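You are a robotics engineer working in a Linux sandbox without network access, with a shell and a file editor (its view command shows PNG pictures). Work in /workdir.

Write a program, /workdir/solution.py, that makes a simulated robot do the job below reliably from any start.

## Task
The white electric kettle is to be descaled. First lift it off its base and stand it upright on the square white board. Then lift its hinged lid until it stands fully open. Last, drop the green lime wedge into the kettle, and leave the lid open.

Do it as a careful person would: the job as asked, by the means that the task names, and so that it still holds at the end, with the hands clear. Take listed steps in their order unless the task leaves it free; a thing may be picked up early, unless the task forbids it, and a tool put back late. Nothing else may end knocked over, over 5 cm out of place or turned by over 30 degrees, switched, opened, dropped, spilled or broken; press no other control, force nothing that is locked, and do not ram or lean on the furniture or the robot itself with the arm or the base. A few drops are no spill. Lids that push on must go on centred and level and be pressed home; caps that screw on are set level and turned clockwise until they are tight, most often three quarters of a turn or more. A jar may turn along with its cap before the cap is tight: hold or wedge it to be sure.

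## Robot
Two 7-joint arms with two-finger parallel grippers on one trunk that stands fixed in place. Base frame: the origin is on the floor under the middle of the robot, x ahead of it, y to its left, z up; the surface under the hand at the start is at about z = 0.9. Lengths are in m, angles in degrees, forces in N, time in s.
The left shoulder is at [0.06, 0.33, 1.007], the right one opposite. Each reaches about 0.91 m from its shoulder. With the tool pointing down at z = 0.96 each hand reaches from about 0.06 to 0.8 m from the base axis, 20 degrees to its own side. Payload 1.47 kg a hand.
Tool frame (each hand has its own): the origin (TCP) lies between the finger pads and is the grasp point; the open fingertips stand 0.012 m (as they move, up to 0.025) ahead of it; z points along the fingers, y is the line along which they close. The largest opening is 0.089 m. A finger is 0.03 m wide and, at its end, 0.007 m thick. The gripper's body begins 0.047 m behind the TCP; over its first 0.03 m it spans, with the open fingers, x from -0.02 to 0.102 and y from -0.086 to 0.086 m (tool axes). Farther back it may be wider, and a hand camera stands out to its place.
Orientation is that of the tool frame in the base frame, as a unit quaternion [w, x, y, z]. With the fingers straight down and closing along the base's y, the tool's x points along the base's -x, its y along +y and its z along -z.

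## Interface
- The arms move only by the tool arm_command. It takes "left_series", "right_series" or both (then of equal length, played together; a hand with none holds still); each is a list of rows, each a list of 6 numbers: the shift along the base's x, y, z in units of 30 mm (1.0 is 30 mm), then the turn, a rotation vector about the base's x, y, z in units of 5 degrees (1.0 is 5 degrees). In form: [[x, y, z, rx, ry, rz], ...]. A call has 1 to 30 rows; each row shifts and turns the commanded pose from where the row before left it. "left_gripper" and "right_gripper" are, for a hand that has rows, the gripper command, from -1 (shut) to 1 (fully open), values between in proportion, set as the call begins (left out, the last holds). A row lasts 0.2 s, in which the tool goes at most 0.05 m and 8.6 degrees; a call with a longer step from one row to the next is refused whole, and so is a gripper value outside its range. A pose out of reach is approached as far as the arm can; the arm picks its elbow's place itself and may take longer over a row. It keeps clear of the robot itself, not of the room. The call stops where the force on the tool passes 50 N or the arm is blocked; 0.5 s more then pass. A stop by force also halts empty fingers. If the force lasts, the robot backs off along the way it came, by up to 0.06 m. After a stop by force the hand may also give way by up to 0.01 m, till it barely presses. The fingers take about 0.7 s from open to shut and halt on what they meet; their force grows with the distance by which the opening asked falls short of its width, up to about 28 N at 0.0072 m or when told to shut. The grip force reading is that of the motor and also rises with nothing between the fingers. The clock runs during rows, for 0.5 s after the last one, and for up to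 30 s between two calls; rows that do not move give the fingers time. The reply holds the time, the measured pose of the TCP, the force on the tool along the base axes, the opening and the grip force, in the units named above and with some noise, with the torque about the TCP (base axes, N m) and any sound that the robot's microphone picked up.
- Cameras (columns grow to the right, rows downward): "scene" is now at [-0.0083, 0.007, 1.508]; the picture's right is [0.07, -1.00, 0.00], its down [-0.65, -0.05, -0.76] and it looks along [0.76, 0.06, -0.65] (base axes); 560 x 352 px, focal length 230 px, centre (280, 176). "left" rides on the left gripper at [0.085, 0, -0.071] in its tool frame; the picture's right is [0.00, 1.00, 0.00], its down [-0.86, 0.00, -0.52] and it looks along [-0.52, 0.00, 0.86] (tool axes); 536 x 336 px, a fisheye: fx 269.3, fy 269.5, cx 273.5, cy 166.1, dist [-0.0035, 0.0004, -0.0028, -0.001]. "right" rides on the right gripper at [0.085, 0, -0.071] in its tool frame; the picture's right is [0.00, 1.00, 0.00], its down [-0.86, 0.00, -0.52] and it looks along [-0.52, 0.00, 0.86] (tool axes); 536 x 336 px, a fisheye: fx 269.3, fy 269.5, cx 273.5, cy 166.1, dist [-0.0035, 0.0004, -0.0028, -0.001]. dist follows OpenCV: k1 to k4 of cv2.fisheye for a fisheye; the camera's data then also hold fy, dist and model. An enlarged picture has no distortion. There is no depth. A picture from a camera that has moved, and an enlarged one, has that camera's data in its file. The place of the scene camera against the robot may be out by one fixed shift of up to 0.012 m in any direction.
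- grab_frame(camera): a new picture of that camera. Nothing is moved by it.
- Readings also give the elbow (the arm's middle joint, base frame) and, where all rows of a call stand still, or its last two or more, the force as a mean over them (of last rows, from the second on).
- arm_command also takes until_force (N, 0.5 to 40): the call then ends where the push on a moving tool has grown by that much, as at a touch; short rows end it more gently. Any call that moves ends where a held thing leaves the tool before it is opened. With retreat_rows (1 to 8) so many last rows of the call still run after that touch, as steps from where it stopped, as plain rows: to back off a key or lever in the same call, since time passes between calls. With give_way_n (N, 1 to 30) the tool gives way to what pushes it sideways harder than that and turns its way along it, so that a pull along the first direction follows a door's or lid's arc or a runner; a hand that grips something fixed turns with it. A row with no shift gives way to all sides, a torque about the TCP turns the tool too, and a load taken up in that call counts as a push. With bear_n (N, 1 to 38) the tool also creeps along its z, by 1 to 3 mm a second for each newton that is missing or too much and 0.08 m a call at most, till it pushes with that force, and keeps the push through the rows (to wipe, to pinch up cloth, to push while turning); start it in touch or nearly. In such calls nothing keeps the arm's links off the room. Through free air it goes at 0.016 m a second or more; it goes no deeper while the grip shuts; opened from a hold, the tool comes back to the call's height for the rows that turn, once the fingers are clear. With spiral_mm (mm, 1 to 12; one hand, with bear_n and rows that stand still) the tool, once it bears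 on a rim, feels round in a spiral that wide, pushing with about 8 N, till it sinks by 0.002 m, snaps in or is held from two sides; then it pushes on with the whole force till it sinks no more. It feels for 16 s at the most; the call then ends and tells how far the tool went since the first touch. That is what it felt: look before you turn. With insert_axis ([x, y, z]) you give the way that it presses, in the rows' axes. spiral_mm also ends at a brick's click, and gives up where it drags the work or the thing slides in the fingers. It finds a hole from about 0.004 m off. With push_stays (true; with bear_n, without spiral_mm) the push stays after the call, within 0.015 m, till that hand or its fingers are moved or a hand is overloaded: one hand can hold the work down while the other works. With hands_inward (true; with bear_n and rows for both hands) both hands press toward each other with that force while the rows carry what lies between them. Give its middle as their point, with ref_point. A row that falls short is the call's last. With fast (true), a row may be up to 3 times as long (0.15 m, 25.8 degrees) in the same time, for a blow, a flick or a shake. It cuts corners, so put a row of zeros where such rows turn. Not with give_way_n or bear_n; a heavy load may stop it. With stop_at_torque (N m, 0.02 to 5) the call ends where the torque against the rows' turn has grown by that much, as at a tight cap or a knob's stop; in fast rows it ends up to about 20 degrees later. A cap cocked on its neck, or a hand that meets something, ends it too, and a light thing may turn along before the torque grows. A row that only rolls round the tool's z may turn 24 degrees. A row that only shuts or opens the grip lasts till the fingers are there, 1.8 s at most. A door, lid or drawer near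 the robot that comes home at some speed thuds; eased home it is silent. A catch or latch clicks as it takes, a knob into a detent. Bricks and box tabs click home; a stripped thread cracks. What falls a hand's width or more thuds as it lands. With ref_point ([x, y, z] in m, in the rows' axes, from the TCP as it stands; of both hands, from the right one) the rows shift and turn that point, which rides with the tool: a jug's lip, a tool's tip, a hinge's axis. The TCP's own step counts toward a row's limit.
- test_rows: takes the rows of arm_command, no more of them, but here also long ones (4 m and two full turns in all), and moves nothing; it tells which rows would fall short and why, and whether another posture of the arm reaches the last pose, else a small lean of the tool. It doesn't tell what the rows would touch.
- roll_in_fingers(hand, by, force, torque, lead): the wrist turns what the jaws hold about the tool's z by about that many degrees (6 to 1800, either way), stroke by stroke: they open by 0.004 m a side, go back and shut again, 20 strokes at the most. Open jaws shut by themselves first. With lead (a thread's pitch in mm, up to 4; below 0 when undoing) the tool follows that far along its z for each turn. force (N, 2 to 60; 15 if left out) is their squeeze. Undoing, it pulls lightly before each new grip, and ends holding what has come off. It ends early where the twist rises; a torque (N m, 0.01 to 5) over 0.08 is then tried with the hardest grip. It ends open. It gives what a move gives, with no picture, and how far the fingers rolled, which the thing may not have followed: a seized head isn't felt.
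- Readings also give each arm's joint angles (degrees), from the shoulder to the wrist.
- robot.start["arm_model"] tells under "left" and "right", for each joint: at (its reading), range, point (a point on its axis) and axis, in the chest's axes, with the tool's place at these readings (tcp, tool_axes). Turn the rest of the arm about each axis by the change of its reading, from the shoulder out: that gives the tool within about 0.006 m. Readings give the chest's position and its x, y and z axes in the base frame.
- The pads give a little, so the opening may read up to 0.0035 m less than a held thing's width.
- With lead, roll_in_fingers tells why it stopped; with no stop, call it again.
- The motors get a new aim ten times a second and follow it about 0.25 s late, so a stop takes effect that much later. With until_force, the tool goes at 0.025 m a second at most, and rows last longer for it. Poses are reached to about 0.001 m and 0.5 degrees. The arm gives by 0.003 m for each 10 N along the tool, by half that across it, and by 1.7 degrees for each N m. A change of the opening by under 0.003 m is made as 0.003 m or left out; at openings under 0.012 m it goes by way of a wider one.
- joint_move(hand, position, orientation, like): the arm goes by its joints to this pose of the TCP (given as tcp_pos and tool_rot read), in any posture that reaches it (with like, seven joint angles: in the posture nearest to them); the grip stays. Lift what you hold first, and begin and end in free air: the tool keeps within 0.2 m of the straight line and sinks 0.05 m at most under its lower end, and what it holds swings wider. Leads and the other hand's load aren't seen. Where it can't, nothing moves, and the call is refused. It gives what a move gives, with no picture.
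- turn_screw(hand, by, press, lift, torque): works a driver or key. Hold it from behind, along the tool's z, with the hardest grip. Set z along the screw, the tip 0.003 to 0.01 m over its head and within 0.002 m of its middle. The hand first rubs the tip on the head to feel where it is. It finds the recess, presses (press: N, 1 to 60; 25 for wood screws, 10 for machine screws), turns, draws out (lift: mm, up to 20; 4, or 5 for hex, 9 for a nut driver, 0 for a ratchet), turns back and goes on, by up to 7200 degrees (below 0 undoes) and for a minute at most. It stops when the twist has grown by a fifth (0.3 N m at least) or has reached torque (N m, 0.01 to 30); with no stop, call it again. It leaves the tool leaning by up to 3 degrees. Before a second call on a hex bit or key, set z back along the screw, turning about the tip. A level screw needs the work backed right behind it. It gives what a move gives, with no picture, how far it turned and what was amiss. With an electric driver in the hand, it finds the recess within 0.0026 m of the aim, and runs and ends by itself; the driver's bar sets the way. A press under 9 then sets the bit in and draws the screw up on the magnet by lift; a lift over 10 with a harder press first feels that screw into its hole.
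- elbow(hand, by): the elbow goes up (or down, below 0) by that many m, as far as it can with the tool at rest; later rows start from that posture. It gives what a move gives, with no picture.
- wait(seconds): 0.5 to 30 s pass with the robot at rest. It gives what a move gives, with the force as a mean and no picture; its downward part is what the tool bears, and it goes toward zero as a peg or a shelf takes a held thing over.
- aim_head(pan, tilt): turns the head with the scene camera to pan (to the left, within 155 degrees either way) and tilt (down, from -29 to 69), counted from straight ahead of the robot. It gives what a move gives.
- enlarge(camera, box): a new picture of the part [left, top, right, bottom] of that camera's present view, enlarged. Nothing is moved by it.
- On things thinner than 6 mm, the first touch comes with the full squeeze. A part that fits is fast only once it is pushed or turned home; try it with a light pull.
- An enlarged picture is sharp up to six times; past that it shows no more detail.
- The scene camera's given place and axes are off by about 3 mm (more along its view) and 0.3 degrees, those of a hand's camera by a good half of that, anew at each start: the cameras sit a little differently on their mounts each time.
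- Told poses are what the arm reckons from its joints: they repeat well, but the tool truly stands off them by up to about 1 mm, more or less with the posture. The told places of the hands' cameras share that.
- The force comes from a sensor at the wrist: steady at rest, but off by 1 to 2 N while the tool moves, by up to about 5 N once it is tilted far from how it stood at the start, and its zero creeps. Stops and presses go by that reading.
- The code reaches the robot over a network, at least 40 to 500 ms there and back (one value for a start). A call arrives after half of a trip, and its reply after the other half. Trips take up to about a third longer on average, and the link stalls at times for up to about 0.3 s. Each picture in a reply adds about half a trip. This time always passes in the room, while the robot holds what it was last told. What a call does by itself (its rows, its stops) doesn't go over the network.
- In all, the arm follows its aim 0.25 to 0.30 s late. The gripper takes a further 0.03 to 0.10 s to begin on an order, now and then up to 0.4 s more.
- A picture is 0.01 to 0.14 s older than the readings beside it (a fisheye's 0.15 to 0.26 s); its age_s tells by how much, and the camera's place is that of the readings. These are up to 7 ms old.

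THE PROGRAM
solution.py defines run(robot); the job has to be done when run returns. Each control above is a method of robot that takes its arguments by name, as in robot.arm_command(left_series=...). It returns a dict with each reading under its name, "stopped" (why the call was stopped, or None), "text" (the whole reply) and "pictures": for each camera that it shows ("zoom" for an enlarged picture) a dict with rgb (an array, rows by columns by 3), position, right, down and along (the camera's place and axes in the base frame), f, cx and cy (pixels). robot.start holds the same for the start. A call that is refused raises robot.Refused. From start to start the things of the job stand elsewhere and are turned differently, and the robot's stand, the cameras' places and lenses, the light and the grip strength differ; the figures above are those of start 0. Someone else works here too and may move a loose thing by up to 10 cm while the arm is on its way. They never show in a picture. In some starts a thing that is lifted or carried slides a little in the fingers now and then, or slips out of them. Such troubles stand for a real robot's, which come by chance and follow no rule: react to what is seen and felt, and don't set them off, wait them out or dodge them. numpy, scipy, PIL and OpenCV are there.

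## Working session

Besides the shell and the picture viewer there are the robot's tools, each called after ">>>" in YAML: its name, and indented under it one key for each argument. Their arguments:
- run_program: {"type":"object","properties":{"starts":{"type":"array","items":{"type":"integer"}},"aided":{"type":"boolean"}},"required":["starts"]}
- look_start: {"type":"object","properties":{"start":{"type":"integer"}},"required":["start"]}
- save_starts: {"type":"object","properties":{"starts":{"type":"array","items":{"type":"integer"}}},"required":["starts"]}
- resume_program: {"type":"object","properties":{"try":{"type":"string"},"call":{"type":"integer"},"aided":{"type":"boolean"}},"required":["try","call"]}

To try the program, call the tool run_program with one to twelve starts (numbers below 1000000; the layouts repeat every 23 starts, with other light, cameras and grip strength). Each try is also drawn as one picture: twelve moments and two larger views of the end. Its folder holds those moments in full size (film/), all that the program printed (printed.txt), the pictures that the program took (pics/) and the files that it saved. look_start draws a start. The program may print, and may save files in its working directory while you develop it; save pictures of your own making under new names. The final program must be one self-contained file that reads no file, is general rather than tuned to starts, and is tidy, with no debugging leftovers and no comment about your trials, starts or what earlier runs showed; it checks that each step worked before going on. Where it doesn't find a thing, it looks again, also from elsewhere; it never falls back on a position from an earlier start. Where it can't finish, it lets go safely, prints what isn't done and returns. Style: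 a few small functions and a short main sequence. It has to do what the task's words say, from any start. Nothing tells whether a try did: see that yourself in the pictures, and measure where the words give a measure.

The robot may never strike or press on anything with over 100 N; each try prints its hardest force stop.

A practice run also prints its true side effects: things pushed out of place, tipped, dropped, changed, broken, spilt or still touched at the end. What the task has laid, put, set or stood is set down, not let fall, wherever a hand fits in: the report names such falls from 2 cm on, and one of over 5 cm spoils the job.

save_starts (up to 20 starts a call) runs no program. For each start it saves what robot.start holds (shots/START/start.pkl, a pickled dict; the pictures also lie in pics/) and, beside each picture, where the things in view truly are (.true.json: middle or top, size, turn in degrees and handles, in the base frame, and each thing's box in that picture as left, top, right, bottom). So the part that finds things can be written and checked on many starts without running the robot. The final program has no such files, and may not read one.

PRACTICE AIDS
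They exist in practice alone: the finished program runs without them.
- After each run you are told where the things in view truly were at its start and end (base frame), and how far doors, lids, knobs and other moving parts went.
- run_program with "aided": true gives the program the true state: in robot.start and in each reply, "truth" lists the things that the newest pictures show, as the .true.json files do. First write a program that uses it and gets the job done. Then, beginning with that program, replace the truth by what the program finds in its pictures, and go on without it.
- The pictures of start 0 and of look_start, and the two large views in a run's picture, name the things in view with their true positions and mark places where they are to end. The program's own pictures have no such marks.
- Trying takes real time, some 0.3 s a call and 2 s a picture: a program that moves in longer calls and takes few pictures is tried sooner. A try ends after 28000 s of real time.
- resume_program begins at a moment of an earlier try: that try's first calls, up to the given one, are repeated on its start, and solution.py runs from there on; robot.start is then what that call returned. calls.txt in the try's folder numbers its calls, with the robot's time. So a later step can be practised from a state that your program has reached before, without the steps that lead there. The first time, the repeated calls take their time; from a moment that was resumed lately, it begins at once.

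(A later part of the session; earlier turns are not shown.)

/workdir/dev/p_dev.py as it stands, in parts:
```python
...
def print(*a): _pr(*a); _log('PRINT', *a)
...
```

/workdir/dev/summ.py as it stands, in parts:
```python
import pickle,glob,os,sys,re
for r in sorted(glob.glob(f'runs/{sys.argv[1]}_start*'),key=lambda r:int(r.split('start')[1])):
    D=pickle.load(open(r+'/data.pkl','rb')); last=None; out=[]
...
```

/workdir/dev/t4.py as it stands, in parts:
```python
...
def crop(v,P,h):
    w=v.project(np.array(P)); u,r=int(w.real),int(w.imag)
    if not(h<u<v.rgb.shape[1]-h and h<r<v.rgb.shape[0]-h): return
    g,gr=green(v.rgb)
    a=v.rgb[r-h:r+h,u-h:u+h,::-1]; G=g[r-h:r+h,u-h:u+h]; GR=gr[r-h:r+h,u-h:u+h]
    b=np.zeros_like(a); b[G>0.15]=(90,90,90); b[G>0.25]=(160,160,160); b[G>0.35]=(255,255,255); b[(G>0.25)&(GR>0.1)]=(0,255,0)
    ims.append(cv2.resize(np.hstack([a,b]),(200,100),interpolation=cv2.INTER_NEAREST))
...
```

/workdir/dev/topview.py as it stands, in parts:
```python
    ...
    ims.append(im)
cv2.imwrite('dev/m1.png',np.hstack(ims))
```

View /workdir/runs/019_start104/film.png

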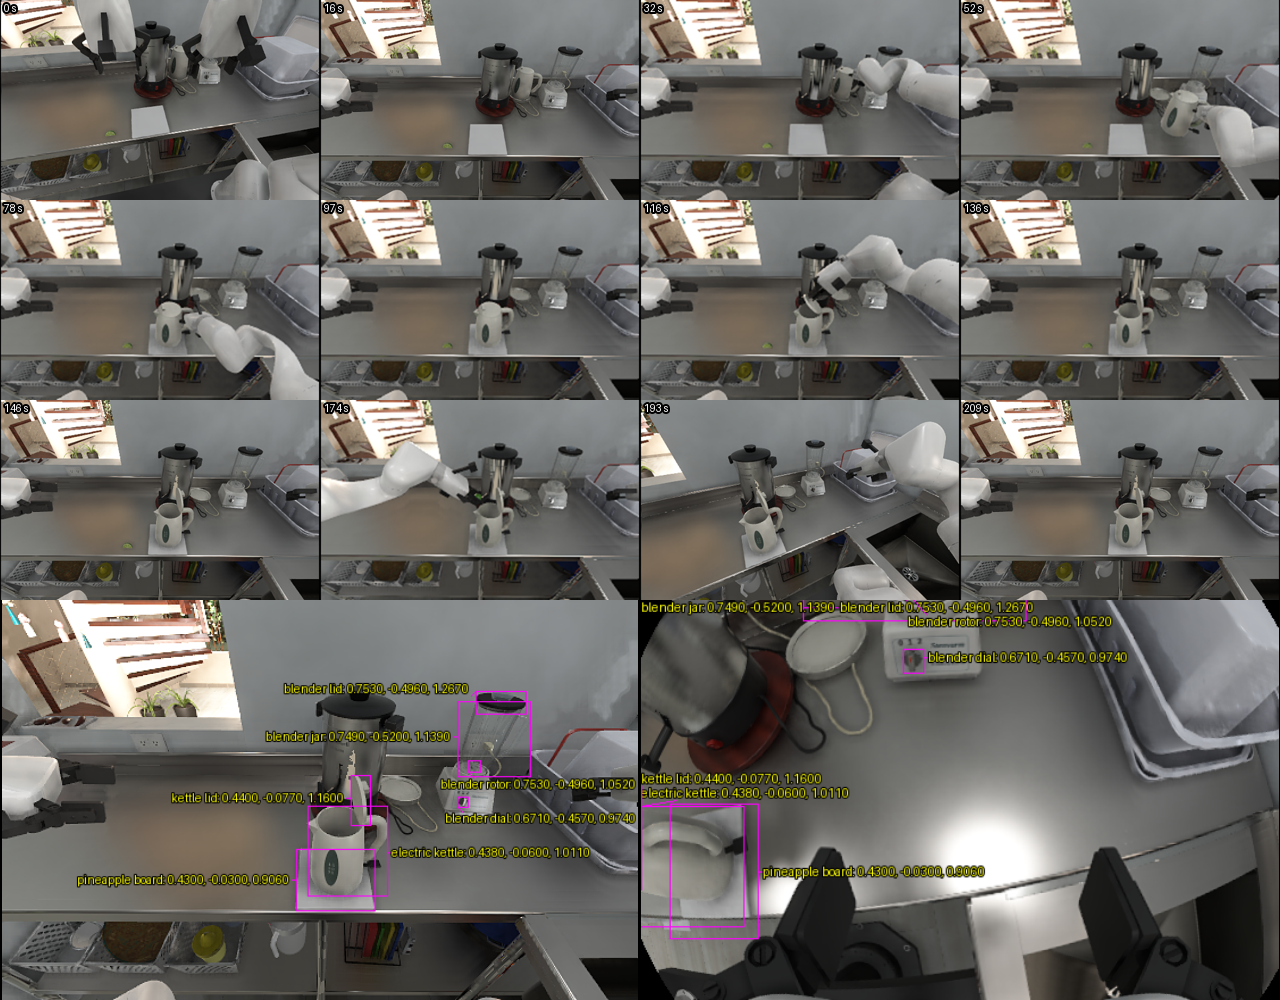

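```bash
cd /workdir && cat > dev/endview.py <<'E'
import glob,sys,cv2,numpy as np
tiles=[]
for r in sorted(glob.glob(f'runs/{sys.argv[1]}_start*'),key=lambda r:int(r.split('start')[1])):
    L=sorted(glob.glob(r+'/pics/*_left.png')); Z=sorted(glob.glob(r+'/pics/*_zoom.png'))
    a,b,z=cv2.imread(L[-3]),cv2.imread(L[-2]),cv2.imread(Z[-1])
    h,w=a.shape[:2]; crop=lambda im: cv2.resize(im[:, w//2-h//2:w//2+h//2],(200,200),interpolation=cv2.INTER_AREA)
    H,W=z.shape[:2]; m=min(H,W); z=cv2.resize(z[(H-m)//2:(H+m)//2,(W-m)//2:(W+m)//2],(200,200),interpolation=cv2.INTER_AREA)
    t=np.hstack([crop(a),crop(b),z]); cv2.putText(t,r.split('start')[1],(4,16),0,0.6,(0,0,255),2); tiles.append(t)
if len(tiles)%2: tiles.append(0*tiles[0])
cv2.imwrite('dev/m1.png',np.vstack([np.hstack(tiles[i:i+2]) for i in range(0,len(tiles),2)]))
E
python3 dev/endview.py 019
```

```text
(no output)
```

View /workdir/dev/m1.png

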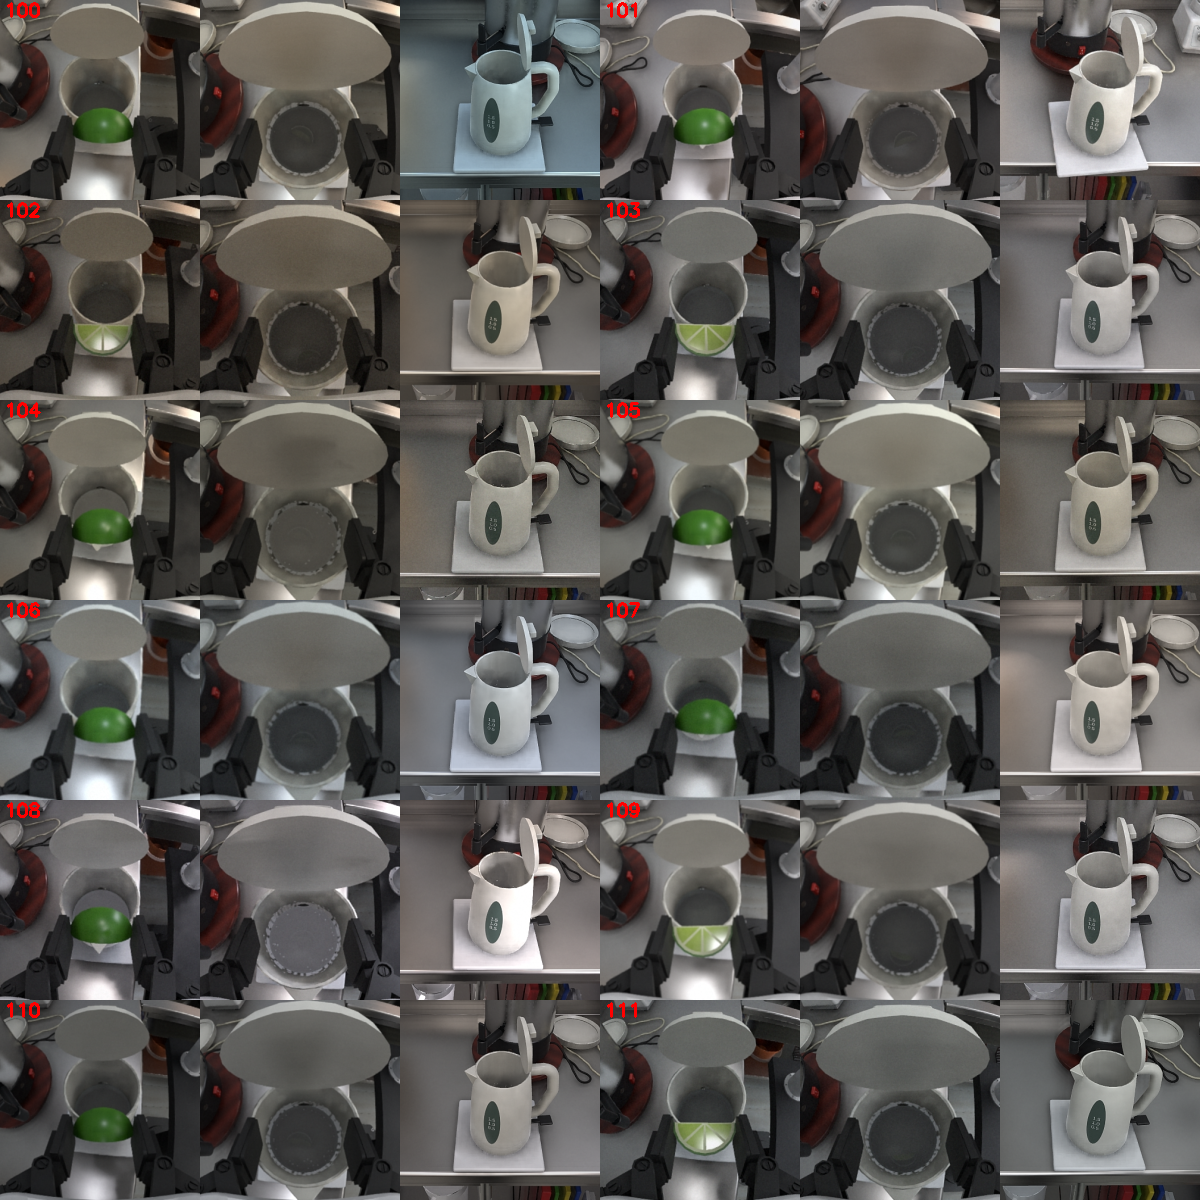

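>>> run_program:
  starts: [112,113,114,115,116,117,118,119,120,121,122]

```text
start 112: the program ran to its end; ended at 205 s after 122 calls; force stops 0; side effects: none; picture: runs/020_start112/film.png
truly, at the start (base frame, m): electric kettle middle [0.804, -0.318, 1.017], turned -117.0 degrees; pineapple board middle [0.43, -0.03, 0.906], turned -90.0 degrees; kettle lid middle [0.815, -0.299, 1.116], turned to -0.0 degrees (shut 0.0, open 85.0); lime wedge middle [0.731, 0.299, 0.911], turned -65.0 degrees; urn spigot middle [0.585, 0.006, 1.08], turned to 0.0 degrees (shut 0.0, open 60.0); urn lid middle [0.715, -0.095, 1.285], turned -128.0 degrees
truly, at the end (base frame, m): electric kettle middle [0.429, -0.06, 1.011], turned -82.0 degrees; pineapple board middle [0.43, -0.03, 0.906], turned -90.0 degrees; kettle lid middle [0.432, -0.076, 1.16], turned to 84.5 degrees (shut 0.0, open 85.0); blender lid middle [0.753, -0.496, 1.267], turned -98.0 degrees; blender dial middle [0.671, -0.457, 0.974], turned to 0.0 degrees (shut 0.0, open 90.0); blender jar middle [0.749, -0.52, 1.139], turned -98.0 degrees; blender rotor middle [0.753, -0.496, 1.052], turned to 0.0 degrees (shut 0.0, open 360.0)
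truly, parts that move: kettle lid turns from 0 (shut) to 85 (open) degrees: -0 at the start, -0 to 85 on the way, 84.5 at the end; urn spigot turns from 0 (shut) to 60 (open) degrees: 0 at the start, 0 to 0 on the way, 0 at the end; blender dial turns from 0 (shut) to 90 (open) degrees: 0 at the start, 0 to 0 on the way, 0 at the end; blender rotor turns from 0 (shut) to 360 (open) degrees: 0 at the start, 0 to 0 on the way, 0 at the end; kettle switch turns from 0 (shut) to 14 (open) degrees: 0 at the start, 0 to 0 on the way, 0 at the end; urn switch turns from -12 (shut) to 12 (open) degrees: -12 at the start, -12 to -12 on the way, -12 at the end
Done.

start 113: the program ran to its end; ended at 225 s after 120 calls; force stops 0; side effects: none; picture: runs/020_start113/film.png
truly, at the start (base frame, m): electric kettle middle [0.804, -0.318, 1.017], turned -117.0 degrees; pineapple board middle [0.414, -0.103, 0.906], turned 0.0 degrees; kettle lid middle [0.815, -0.299, 1.116], turned to -0.0 degrees (shut 0.0, open 85.0); lime wedge middle [0.544, 0.136, 0.911], turned 12.0 degrees; urn spigot middle [0.585, 0.006, 1.08], turned to 0.0 degrees (shut 0.0, open 60.0); urn lid middle [0.715, -0.095, 1.285], turned -128.0 degrees
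truly, at the end (base frame, m): electric kettle middle [0.422, -0.133, 1.011], turned -84.0 degrees; pineapple board middle [0.414, -0.103, 0.906], turned 0.0 degrees; kettle lid middle [0.424, -0.149, 1.16], turned to 83.9 degrees (shut 0.0, open 85.0); blender lid middle [0.753, -0.496, 1.267], turned -98.0 degrees; kettle switch middle [0.431, -0.212, 0.934], turned to 0.0 degrees (shut 0.0, open 14.0); blender dial middle [0.671, -0.457, 0.974], turned to 0.0 degrees (shut 0.0, open 90.0); blender jar middle [0.749, -0.52, 1.139], turned -98.0 degrees; blender rotor middle [0.753, -0.496, 1.052], turned to 0.0 degrees (shut 0.0, open 360.0)
truly, parts that move: kettle lid turns from 0 (shut) to 85 (open) degrees: -0 at the start, -0 to 85 on the way, 83.9 at the end; urn spigot turns from 0 (shut) to 60 (open) degrees: 0 at the start, 0 to 0 on the way, 0 at the end; blender dial turns from 0 (shut) to 90 (open) degrees: 0 at the start, 0 to 0 on the way, 0 at the end; blender rotor turns from 0 (shut) to 360 (open) degrees: 0 at the start, 0 to 0 on the way, 0 at the end; kettle switch turns from 0 (shut) to 14 (open) degrees: 0 at the start, 0 to 0 on the way, 0 at the end; urn switch turns from -12 (shut) to 12 (open) degrees: -12 at the start, -12 to -12 on the way, -12 at the end
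Done.

start 114: the program ran to its end; ended at 205 s after 120 calls; force stops 0; side effects: none; picture: runs/020_start114/film.png
truly, at the start (base frame, m): electric kettle middle [0.854, -0.318, 1.017], turned -117.0 degrees; pineapple board middle [0.458, -0.006, 0.906], turned 176.0 degrees; kettle lid middle [0.865, -0.299, 1.116], turned to -0.0 degrees (shut 0.0, open 85.0); lime wedge middle [0.537, 0.284, 0.911], turned 116.0 degrees; urn spigot middle [0.635, 0.006, 1.08], turned to 0.0 degrees (shut 0.0, open 60.0)
truly, at the end (base frame, m): electric kettle middle [0.462, -0.038, 1.011], turned -85.0 degrees; pineapple board middle [0.458, -0.006, 0.906], turned 176.0 degrees; kettle lid middle [0.463, -0.055, 1.16], turned to 84.8 degrees (shut 0.0, open 85.0)
truly, parts that move: kettle lid turns from 0 (shut) to 85 (open) degrees: -0 at the start, -0 to 85 on the way, 84.8 at the end; urn spigot turns from 0 (shut) to 60 (open) degrees: 0 at the start, 0 to 0 on the way, 0 at the end; blender dial turns from 0 (shut) to 90 (open) degrees: 0 at the start, 0 to 0 on the way, 0 at the end; blender rotor turns from 0 (shut) to 360 (open) degrees: 0 at the start, 0 to 0 on the way, 0 at the end; kettle switch turns from 0 (shut) to 14 (open) degrees: 0 at the start, 0 to 0 on the way, 0 at the end; urn switch turns from -12 (shut) to 12 (open) degrees: -12 at the start, -12 to -12 on the way, -12 at the end
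Done.

start 115: the program ran to its end; ended at 229 s after 120 calls; force stops 0; side effects: none; picture: runs/020_start115/film.png
truly, at the start (base frame, m): electric kettle middle [0.804, -0.318, 1.017], turned -117.0 degrees; pineapple board middle [0.43, -0.03, 0.906], turned -90.0 degrees; kettle lid middle [0.815, -0.299, 1.116], turned to -0.0 degrees (shut 0.0, open 85.0); lime wedge middle [0.496, 0.486, 0.911], turned -144.0 degrees; urn spigot middle [0.585, 0.006, 1.08], turned to 0.0 degrees (shut 0.0, open 60.0); urn lid middle [0.715, -0.095, 1.285], turned -128.0 degrees
truly, at the end (base frame, m): electric kettle middle [0.435, -0.057, 1.011], turned -84.0 degrees; pineapple board middle [0.43, -0.03, 0.906], turned -90.0 degrees; kettle lid middle [0.437, -0.073, 1.16], turned to 84.9 degrees (shut 0.0, open 85.0); blender lid middle [0.753, -0.496, 1.267], turned -98.0 degrees; blender dial middle [0.671, -0.457, 0.974], turned to 0.0 degrees (shut 0.0, open 90.0); blender jar middle [0.749, -0.52, 1.139], turned -98.0 degrees; blender rotor middle [0.753, -0.496, 1.052], turned to 0.0 degrees (shut 0.0, open 360.0)
truly, parts that move: kettle lid turns from 0 (shut) to 85 (open) degrees: -0 at the start, -0 to 85 on the way, 84.9 at the end; urn spigot turns from 0 (shut) to 60 (open) degrees: 0 at the start, 0 to 0 on the way, 0 at the end; blender dial turns from 0 (shut) to 90 (open) degrees: 0 at the start, 0 to 0 on the way, 0 at the end; blender rotor turns from 0 (shut) to 360 (open) degrees: 0 at the start, 0 to 0 on the way, 0 at the end; kettle switch turns from 0 (shut) to 14 (open) degrees: 0 at the start, 0 to 0 on the way, 0 at the end; urn switch turns from -12 (shut) to 12 (open) degrees: -12 at the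 start, -12 to -12 on the way, -12 at the end
Done.

start 116: the program ran to its end; ended at 209 s after 120 calls; force stops 0; side effects: none; picture: runs/020_start116/film.png
truly, at the start (base frame, m): electric kettle middle [0.804, -0.318, 1.017], turned -117.0 degrees; pineapple board middle [0.43, -0.03, 0.906], turned -90.0 degrees; kettle lid middle [0.815, -0.299, 1.116], turned to -0.0 degrees (shut 0.0, open 85.0); lime wedge middle [0.493, 0.392, 0.911], turned 176.0 degrees; urn spigot middle [0.585, 0.006, 1.08], turned to 0.0 degrees (shut 0.0, open 60.0); urn lid middle [0.715, -0.095, 1.285], turned -128.0 degrees
truly, at the end (base frame, m): electric kettle middle [0.435, -0.058, 1.011], turned -85.0 degrees; pineapple board middle [0.43, -0.03, 0.906], turned -90.0 degrees; kettle lid middle [0.437, -0.075, 1.16], turned to 84.8 degrees (shut 0.0, open 85.0); blender lid middle [0.753, -0.496, 1.267], turned -98.0 degrees; blender dial middle [0.671, -0.457, 0.974], turned to 0.0 degrees (shut 0.0, open 90.0); blender jar middle [0.749, -0.52, 1.139], turned -98.0 degrees; blender rotor middle [0.753, -0.496, 1.052], turned to 0.0 degrees (shut 0.0, open 360.0)
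truly, parts that move: kettle lid turns from 0 (shut) to 85 (open) degrees: -0 at the start, -0 to 85 on the way, 84.8 at the end; urn spigot turns from 0 (shut) to 60 (open) degrees: 0 at the start, 0 to 0 on the way, 0 at the end; blender dial turns from 0 (shut) to 90 (open) degrees: 0 at the start, 0 to 0 on the way, 0 at the end; blender rotor turns from 0 (shut) to 360 (open) degrees: 0 at the start, 0 to 0 on the way, 0 at the end; kettle switch turns from 0 (shut) to 14 (open) degrees: 0 at the start, 0 to 0 on the way, 0 at the end; urn switch turns from -12 (shut) to 12 (open) degrees: -12 at the start, -12 to -12 on the way, -12 at the end
Done.

start 117: the program ran to its end; ended at 206 s after 125 calls; force stops 0; side effects: none; picture: runs/020_start117/film.png
truly, at the start (base frame, m): electric kettle middle [0.804, -0.318, 1.017], turned -117.0 degrees; pineapple board middle [0.43, -0.03, 0.906], turned -90.0 degrees; kettle lid middle [0.816, -0.299, 1.116], turned to -0.0 degrees (shut 0.0, open 85.0); lime wedge middle [0.497, 0.494, 0.911], turned 158.0 degrees; urn spigot middle [0.585, 0.007, 1.08], turned to 0.0 degrees (shut 0.0, open 60.0); urn lid middle [0.715, -0.095, 1.285], turned -128.0 degrees
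truly, at the end (base frame, m): electric kettle middle [0.426, -0.056, 1.011], turned -83.0 degrees; pineapple board middle [0.43, -0.03, 0.906], turned -90.0 degrees; kettle lid middle [0.428, -0.073, 1.16], turned to 84.8 degrees (shut 0.0, open 85.0); blender lid middle [0.753, -0.496, 1.267], turned -98.0 degrees; blender dial middle [0.671, -0.457, 0.974], turned to 0.0 degrees (shut 0.0, open 90.0); blender jar middle [0.749, -0.52, 1.139], turned -98.0 degrees; blender rotor middle [0.753, -0.496, 1.052], turned to -0.0 degrees (shut 0.0, open 360.0)
truly, parts that move: kettle lid turns from 0 (shut) to 85 (open) degrees: -0 at the start, -0 to 85 on the way, 84.8 at the end; urn spigot turns from 0 (shut) to 60 (open) degrees: 0 at the start, 0 to 0 on the way, 0 at the end; blender dial turns from 0 (shut) to 90 (open) degrees: 0 at the start, 0 to 0 on the way, 0 at the end; blender rotor turns from 0 (shut) to 360 (open) degrees: 0 at the start, 0 to 0 on the way, -0 at the end; kettle switch turns from 0 (shut) to 14 (open) degrees: 0 at the start, 0 to 0 on the way, 0 at the end; urn switch turns from -12 (shut) to 12 (open) degrees: -12 at the start, -12 to -12 on the way, -12 at the end
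Done.

start 118: the program ran to its end; ended at 241 s after 120 calls; force stops 0; side effects: none; picture: runs/020_start118/film.png
truly, at the start (base frame, m): electric kettle middle [0.854, -0.318, 1.017], turned -117.0 degrees; pineapple board middle [0.48, -0.03, 0.906], turned -90.0 degrees; kettle lid middle [0.865, -0.299, 1.116], turned to -0.0 degrees (shut 0.0, open 85.0); lime wedge middle [0.535, 0.481, 0.911], turned -10.0 degrees; urn spigot middle [0.635, 0.006, 1.08], turned to 0.0 degrees (shut 0.0, open 60.0)
truly, at the end (base frame, m): electric kettle middle [0.483, -0.057, 1.011], turned -86.0 degrees; pineapple board middle [0.48, -0.03, 0.906], turned -90.0 degrees; kettle lid middle [0.484, -0.073, 1.16], turned to 84.3 degrees (shut 0.0, open 85.0)
truly, parts that move: kettle lid turns from 0 (shut) to 85 (open) degrees: -0 at the start, -0 to 85 on the way, 84.3 at the end; urn spigot turns from 0 (shut) to 60 (open) degrees: 0 at the start, 0 to 0 on the way, 0 at the end; blender rotor turns from 0 (shut) to 360 (open) degrees: 0 at the start, 0 to 0 on the way, 0 at the end; blender dial turns from 0 (shut) to 90 (open) degrees: 0 at the start, 0 to 0 on the way, 0 at the end; kettle switch turns from 0 (shut) to 14 (open) degrees: 0 at the start, 0 to 0 on the way, 0 at the end; urn switch turns from -12 (shut) to 12 (open) degrees: -12 at the start, -12 to -12 on the way, -12 at the end
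Done.

start 119: the program ran to its end; ended at 228 s after 120 calls; force stops 0; side effects: none; picture: runs/020_start119/film.png
truly, at the start (base frame, m): electric kettle middle [0.804, -0.318, 1.017], turned -117.0 degrees; pineapple board middle [0.43, -0.03, 0.906], turned -90.0 degrees; kettle lid middle [0.815, -0.299, 1.116], turned to -0.0 degrees (shut 0.0, open 85.0); lime wedge middle [0.487, 0.333, 0.911], turned -146.0 degrees; urn spigot middle [0.585, 0.006, 1.08], turned to 0.0 degrees (shut 0.0, open 60.0); urn lid middle [0.715, -0.095, 1.285], turned -128.0 degrees
truly, at the end (base frame, m): electric kettle middle [0.437, -0.066, 1.011], turned -86.0 degrees; pineapple board middle [0.43, -0.03, 0.906], turned -90.0 degrees; kettle lid middle [0.438, -0.083, 1.16], turned to 84.4 degrees (shut 0.0, open 85.0); blender lid middle [0.753, -0.496, 1.267], turned -98.0 degrees; blender dial middle [0.671, -0.457, 0.974], turned to 0.0 degrees (shut 0.0, open 90.0); blender jar middle [0.749, -0.52, 1.139], turned -98.0 degrees; blender rotor middle [0.753, -0.496, 1.052], turned to 0.0 degrees (shut 0.0, open 360.0)
truly, parts that move: kettle lid turns from 0 (shut) to 85 (open) degrees: -0 at the start, -0 to 85 on the way, 84.4 at the end; urn spigot turns from 0 (shut) to 60 (open) degrees: 0 at the start, 0 to 0 on the way, 0 at the end; blender dial turns from 0 (shut) to 90 (open) degrees: 0 at the start, 0 to 0 on the way, 0 at the end; blender rotor turns from 0 (shut) to 360 (open) degrees: 0 at the start, 0 to 0 on the way, 0 at the end; kettle switch turns from 0 (shut) to 14 (open) degrees: 0 at the start, 0 to 0 on the way, 0 at the end; urn switch turns from -12 (shut) to 12 (open) degrees: -12 at the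 start, -12 to -12 on the way, -12 at the end
Done.

start 120: the program ran to its end; ended at 214 s after 120 calls; force stops 0; side effects: none; picture: runs/020_start120/film.png
truly, at the start (base frame, m): electric kettle middle [0.804, -0.318, 1.017], turned -117.0 degrees; pineapple board middle [0.43, -0.03, 0.906], turned -90.0 degrees; kettle lid middle [0.815, -0.299, 1.116], turned to -0.0 degrees (shut 0.0, open 85.0); lime wedge middle [0.403, 0.369, 0.911], turned -158.0 degrees; urn spigot middle [0.585, 0.006, 1.08], turned to 0.0 degrees (shut 0.0, open 60.0); urn lid middle [0.715, -0.095, 1.285], turned -128.0 degrees
truly, at the end (base frame, m): electric kettle middle [0.436, -0.063, 1.011], turned -85.0 degrees; pineapple board middle [0.43, -0.03, 0.906], turned -90.0 degrees; kettle lid middle [0.438, -0.079, 1.16], turned to 84.2 degrees (shut 0.0, open 85.0); blender lid middle [0.753, -0.496, 1.267], turned -98.0 degrees; blender dial middle [0.671, -0.457, 0.974], turned to 0.0 degrees (shut 0.0, open 90.0); blender jar middle [0.749, -0.52, 1.139], turned -98.0 degrees; blender rotor middle [0.753, -0.496, 1.052], turned to 0.0 degrees (shut 0.0, open 360.0)
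truly, parts that move: kettle lid turns from 0 (shut) to 85 (open) degrees: -0 at the start, -0 to 85 on the way, 84.2 at the end; urn spigot turns from 0 (shut) to 60 (open) degrees: 0 at the start, 0 to 0 on the way, 0 at the end; blender dial turns from 0 (shut) to 90 (open) degrees: 0 at the start, 0 to 0 on the way, 0 at the end; blender rotor turns from 0 (shut) to 360 (open) degrees: 0 at the start, 0 to 0 on the way, 0 at the end; kettle switch turns from 0 (shut) to 14 (open) degrees: 0 at the start, 0 to 0 on the way, 0 at the end; urn switch turns from -12 (shut) to 12 (open) degrees: -12 at the start, -12 to -12 on the way, -12 at the end
Done.

start 121: the program ran to its end; ended at 225 s after 120 calls; force stops 0; side effects: none; picture: runs/020_start121/film.png
truly, at the start (base frame, m): electric kettle middle [0.804, -0.318, 1.017], turned -117.0 degrees; pineapple board middle [0.406, -0.032, 0.906], turned 1.0 degrees; kettle lid middle [0.815, -0.299, 1.116], turned to -0.0 degrees (shut 0.0, open 85.0); lime wedge middle [0.473, 0.197, 0.911], turned 87.0 degrees; urn spigot middle [0.585, 0.006, 1.08], turned to 0.0 degrees (shut 0.0, open 60.0); urn lid middle [0.715, -0.095, 1.285], turned -128.0 degrees
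truly, at the end (base frame, m): electric kettle middle [0.411, -0.06, 1.011], turned -85.0 degrees; pineapple board middle [0.406, -0.032, 0.906], turned 1.0 degrees; kettle lid middle [0.413, -0.077, 1.16], turned to 85.0 degrees (shut 0.0, open 85.0); blender lid middle [0.753, -0.496, 1.267], turned -98.0 degrees; blender dial middle [0.671, -0.457, 0.974], turned to 0.0 degrees (shut 0.0, open 90.0); blender jar middle [0.749, -0.52, 1.139], turned -98.0 degrees; blender rotor middle [0.753, -0.496, 1.052], turned to 0.0 degrees (shut 0.0, open 360.0)
truly, parts that move: kettle lid turns from 0 (shut) to 85 (open) degrees: -0 at the start, -0 to 85 on the way, 85 at the end; urn spigot turns from 0 (shut) to 60 (open) degrees: 0 at the start, 0 to 0 on the way, 0 at the end; blender dial turns from 0 (shut) to 90 (open) degrees: 0 at the start, 0 to 0 on the way, 0 at the end; blender rotor turns from 0 (shut) to 360 (open) degrees: 0 at the start, 0 to 0 on the way, 0 at the end; kettle switch turns from 0 (shut) to 14 (open) degrees: 0 at the start, 0 to 0 on the way, 0 at the end; urn switch turns from -12 (shut) to 12 (open) degrees: -12 at the start, -12 to -12 on the way, -12 at the end
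Done.

start 122: the program ran to its end; ended at 214 s after 122 calls; force stops 0; side effects: none; picture: runs/020_start122/film.png
truly, at the start (base frame, m): electric kettle middle [0.804, -0.318, 1.017], turned -117.0 degrees; pineapple board middle [0.43, -0.03, 0.906], turned -90.0 degrees; kettle lid middle [0.816, -0.299, 1.116], turned to -0.0 degrees (shut 0.0, open 85.0); lime wedge middle [0.688, 0.155, 0.911], turned 26.0 degrees; urn spigot middle [0.585, 0.007, 1.08], turned to 0.0 degrees (shut 0.0, open 60.0); urn lid middle [0.715, -0.095, 1.285], turned -128.0 degrees
truly, at the end (base frame, m): electric kettle middle [0.434, -0.064, 1.011], turned -86.0 degrees; pineapple board middle [0.43, -0.03, 0.906], turned -90.0 degrees; kettle lid middle [0.435, -0.081, 1.16], turned to 84.9 degrees (shut 0.0, open 85.0); blender lid middle [0.753, -0.496, 1.267], turned -98.0 degrees; blender dial middle [0.671, -0.456, 0.974], turned to 0.0 degrees (shut 0.0, open 90.0); blender jar middle [0.75, -0.52, 1.139], turned -98.0 degrees; blender rotor middle [0.753, -0.496, 1.052], turned to 0.0 degrees (shut 0.0, open 360.0)
truly, parts that move: kettle lid turns from 0 (shut) to 85 (open) degrees: -0 at the start, -0 to 85 on the way, 84.9 at the end; urn spigot turns from 0 (shut) to 60 (open) degrees: 0 at the start, 0 to 0 on the way, 0 at the end; blender dial turns from 0 (shut) to 90 (open) degrees: 0 at the start, 0 to 0 on the way, 0 at the end; blender rotor turns from 0 (shut) to 360 (open) degrees: 0 at the start, 0 to 0 on the way, 0 at the end; kettle switch turns from 0 (shut) to 14 (open) degrees: 0 at the start, 0 to 0 on the way, 0 at the end; urn switch turns from -12 (shut) to 12 (open) degrees: -12 at the start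, -12 to -12 on the way, -12 at the end
Done.
```

```bash
cd /workdir && python3 dev/endview.py 020; cmp solution.py runs/020_start122/solution.py && echo same; grep -nE "open\(|pickle|truth|start [0-9]|trial|debug" solution.py
python3 - <<'E'
import glob,cv2,numpy as np
t=[]
for r in sorted(glob.glob('/workdir/runs/019_start*')+glob.glob('/workdir/runs/020_start*')):
    L=sorted(glob.glob(r+'/pics/*_left.png'))[1:-5]
    if len(L)>2:
        row=[cv2.resize(cv2.imread(f)[:230,150:500],(280,184),interpolation=cv2.INTER_AREA) for f in L]
        row+=[0*row[0]]*(4-len(row)); row=np.hstack(row[:4]); cv2.putText(row,r.split('start')[1],(4,16),0,0.6,(0,0,255),2); t.append(row); print(r,len(L))
cv2.imwrite('/workdir/dev/m2.png',np.vstack(t))
E
```

```text
same
/workdir/runs/020_start117 3
```

View /workdir/dev/m1.png

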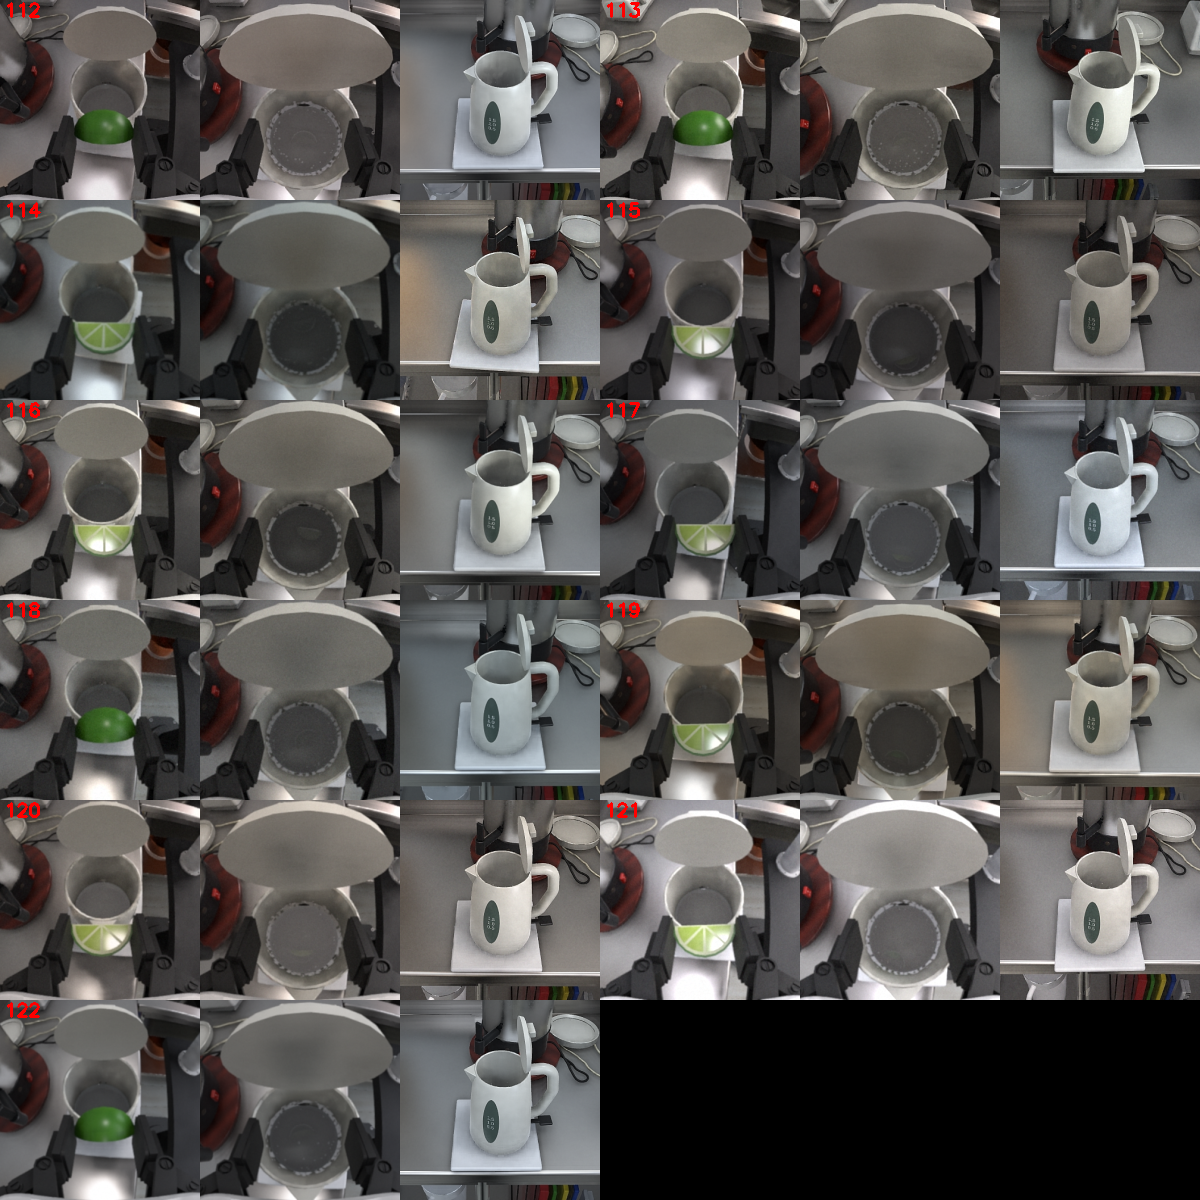

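View /workdir/dev/m2.png

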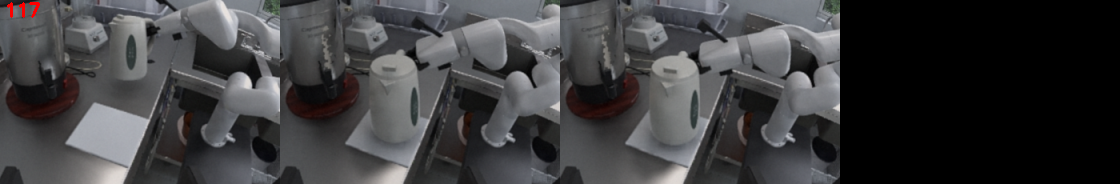

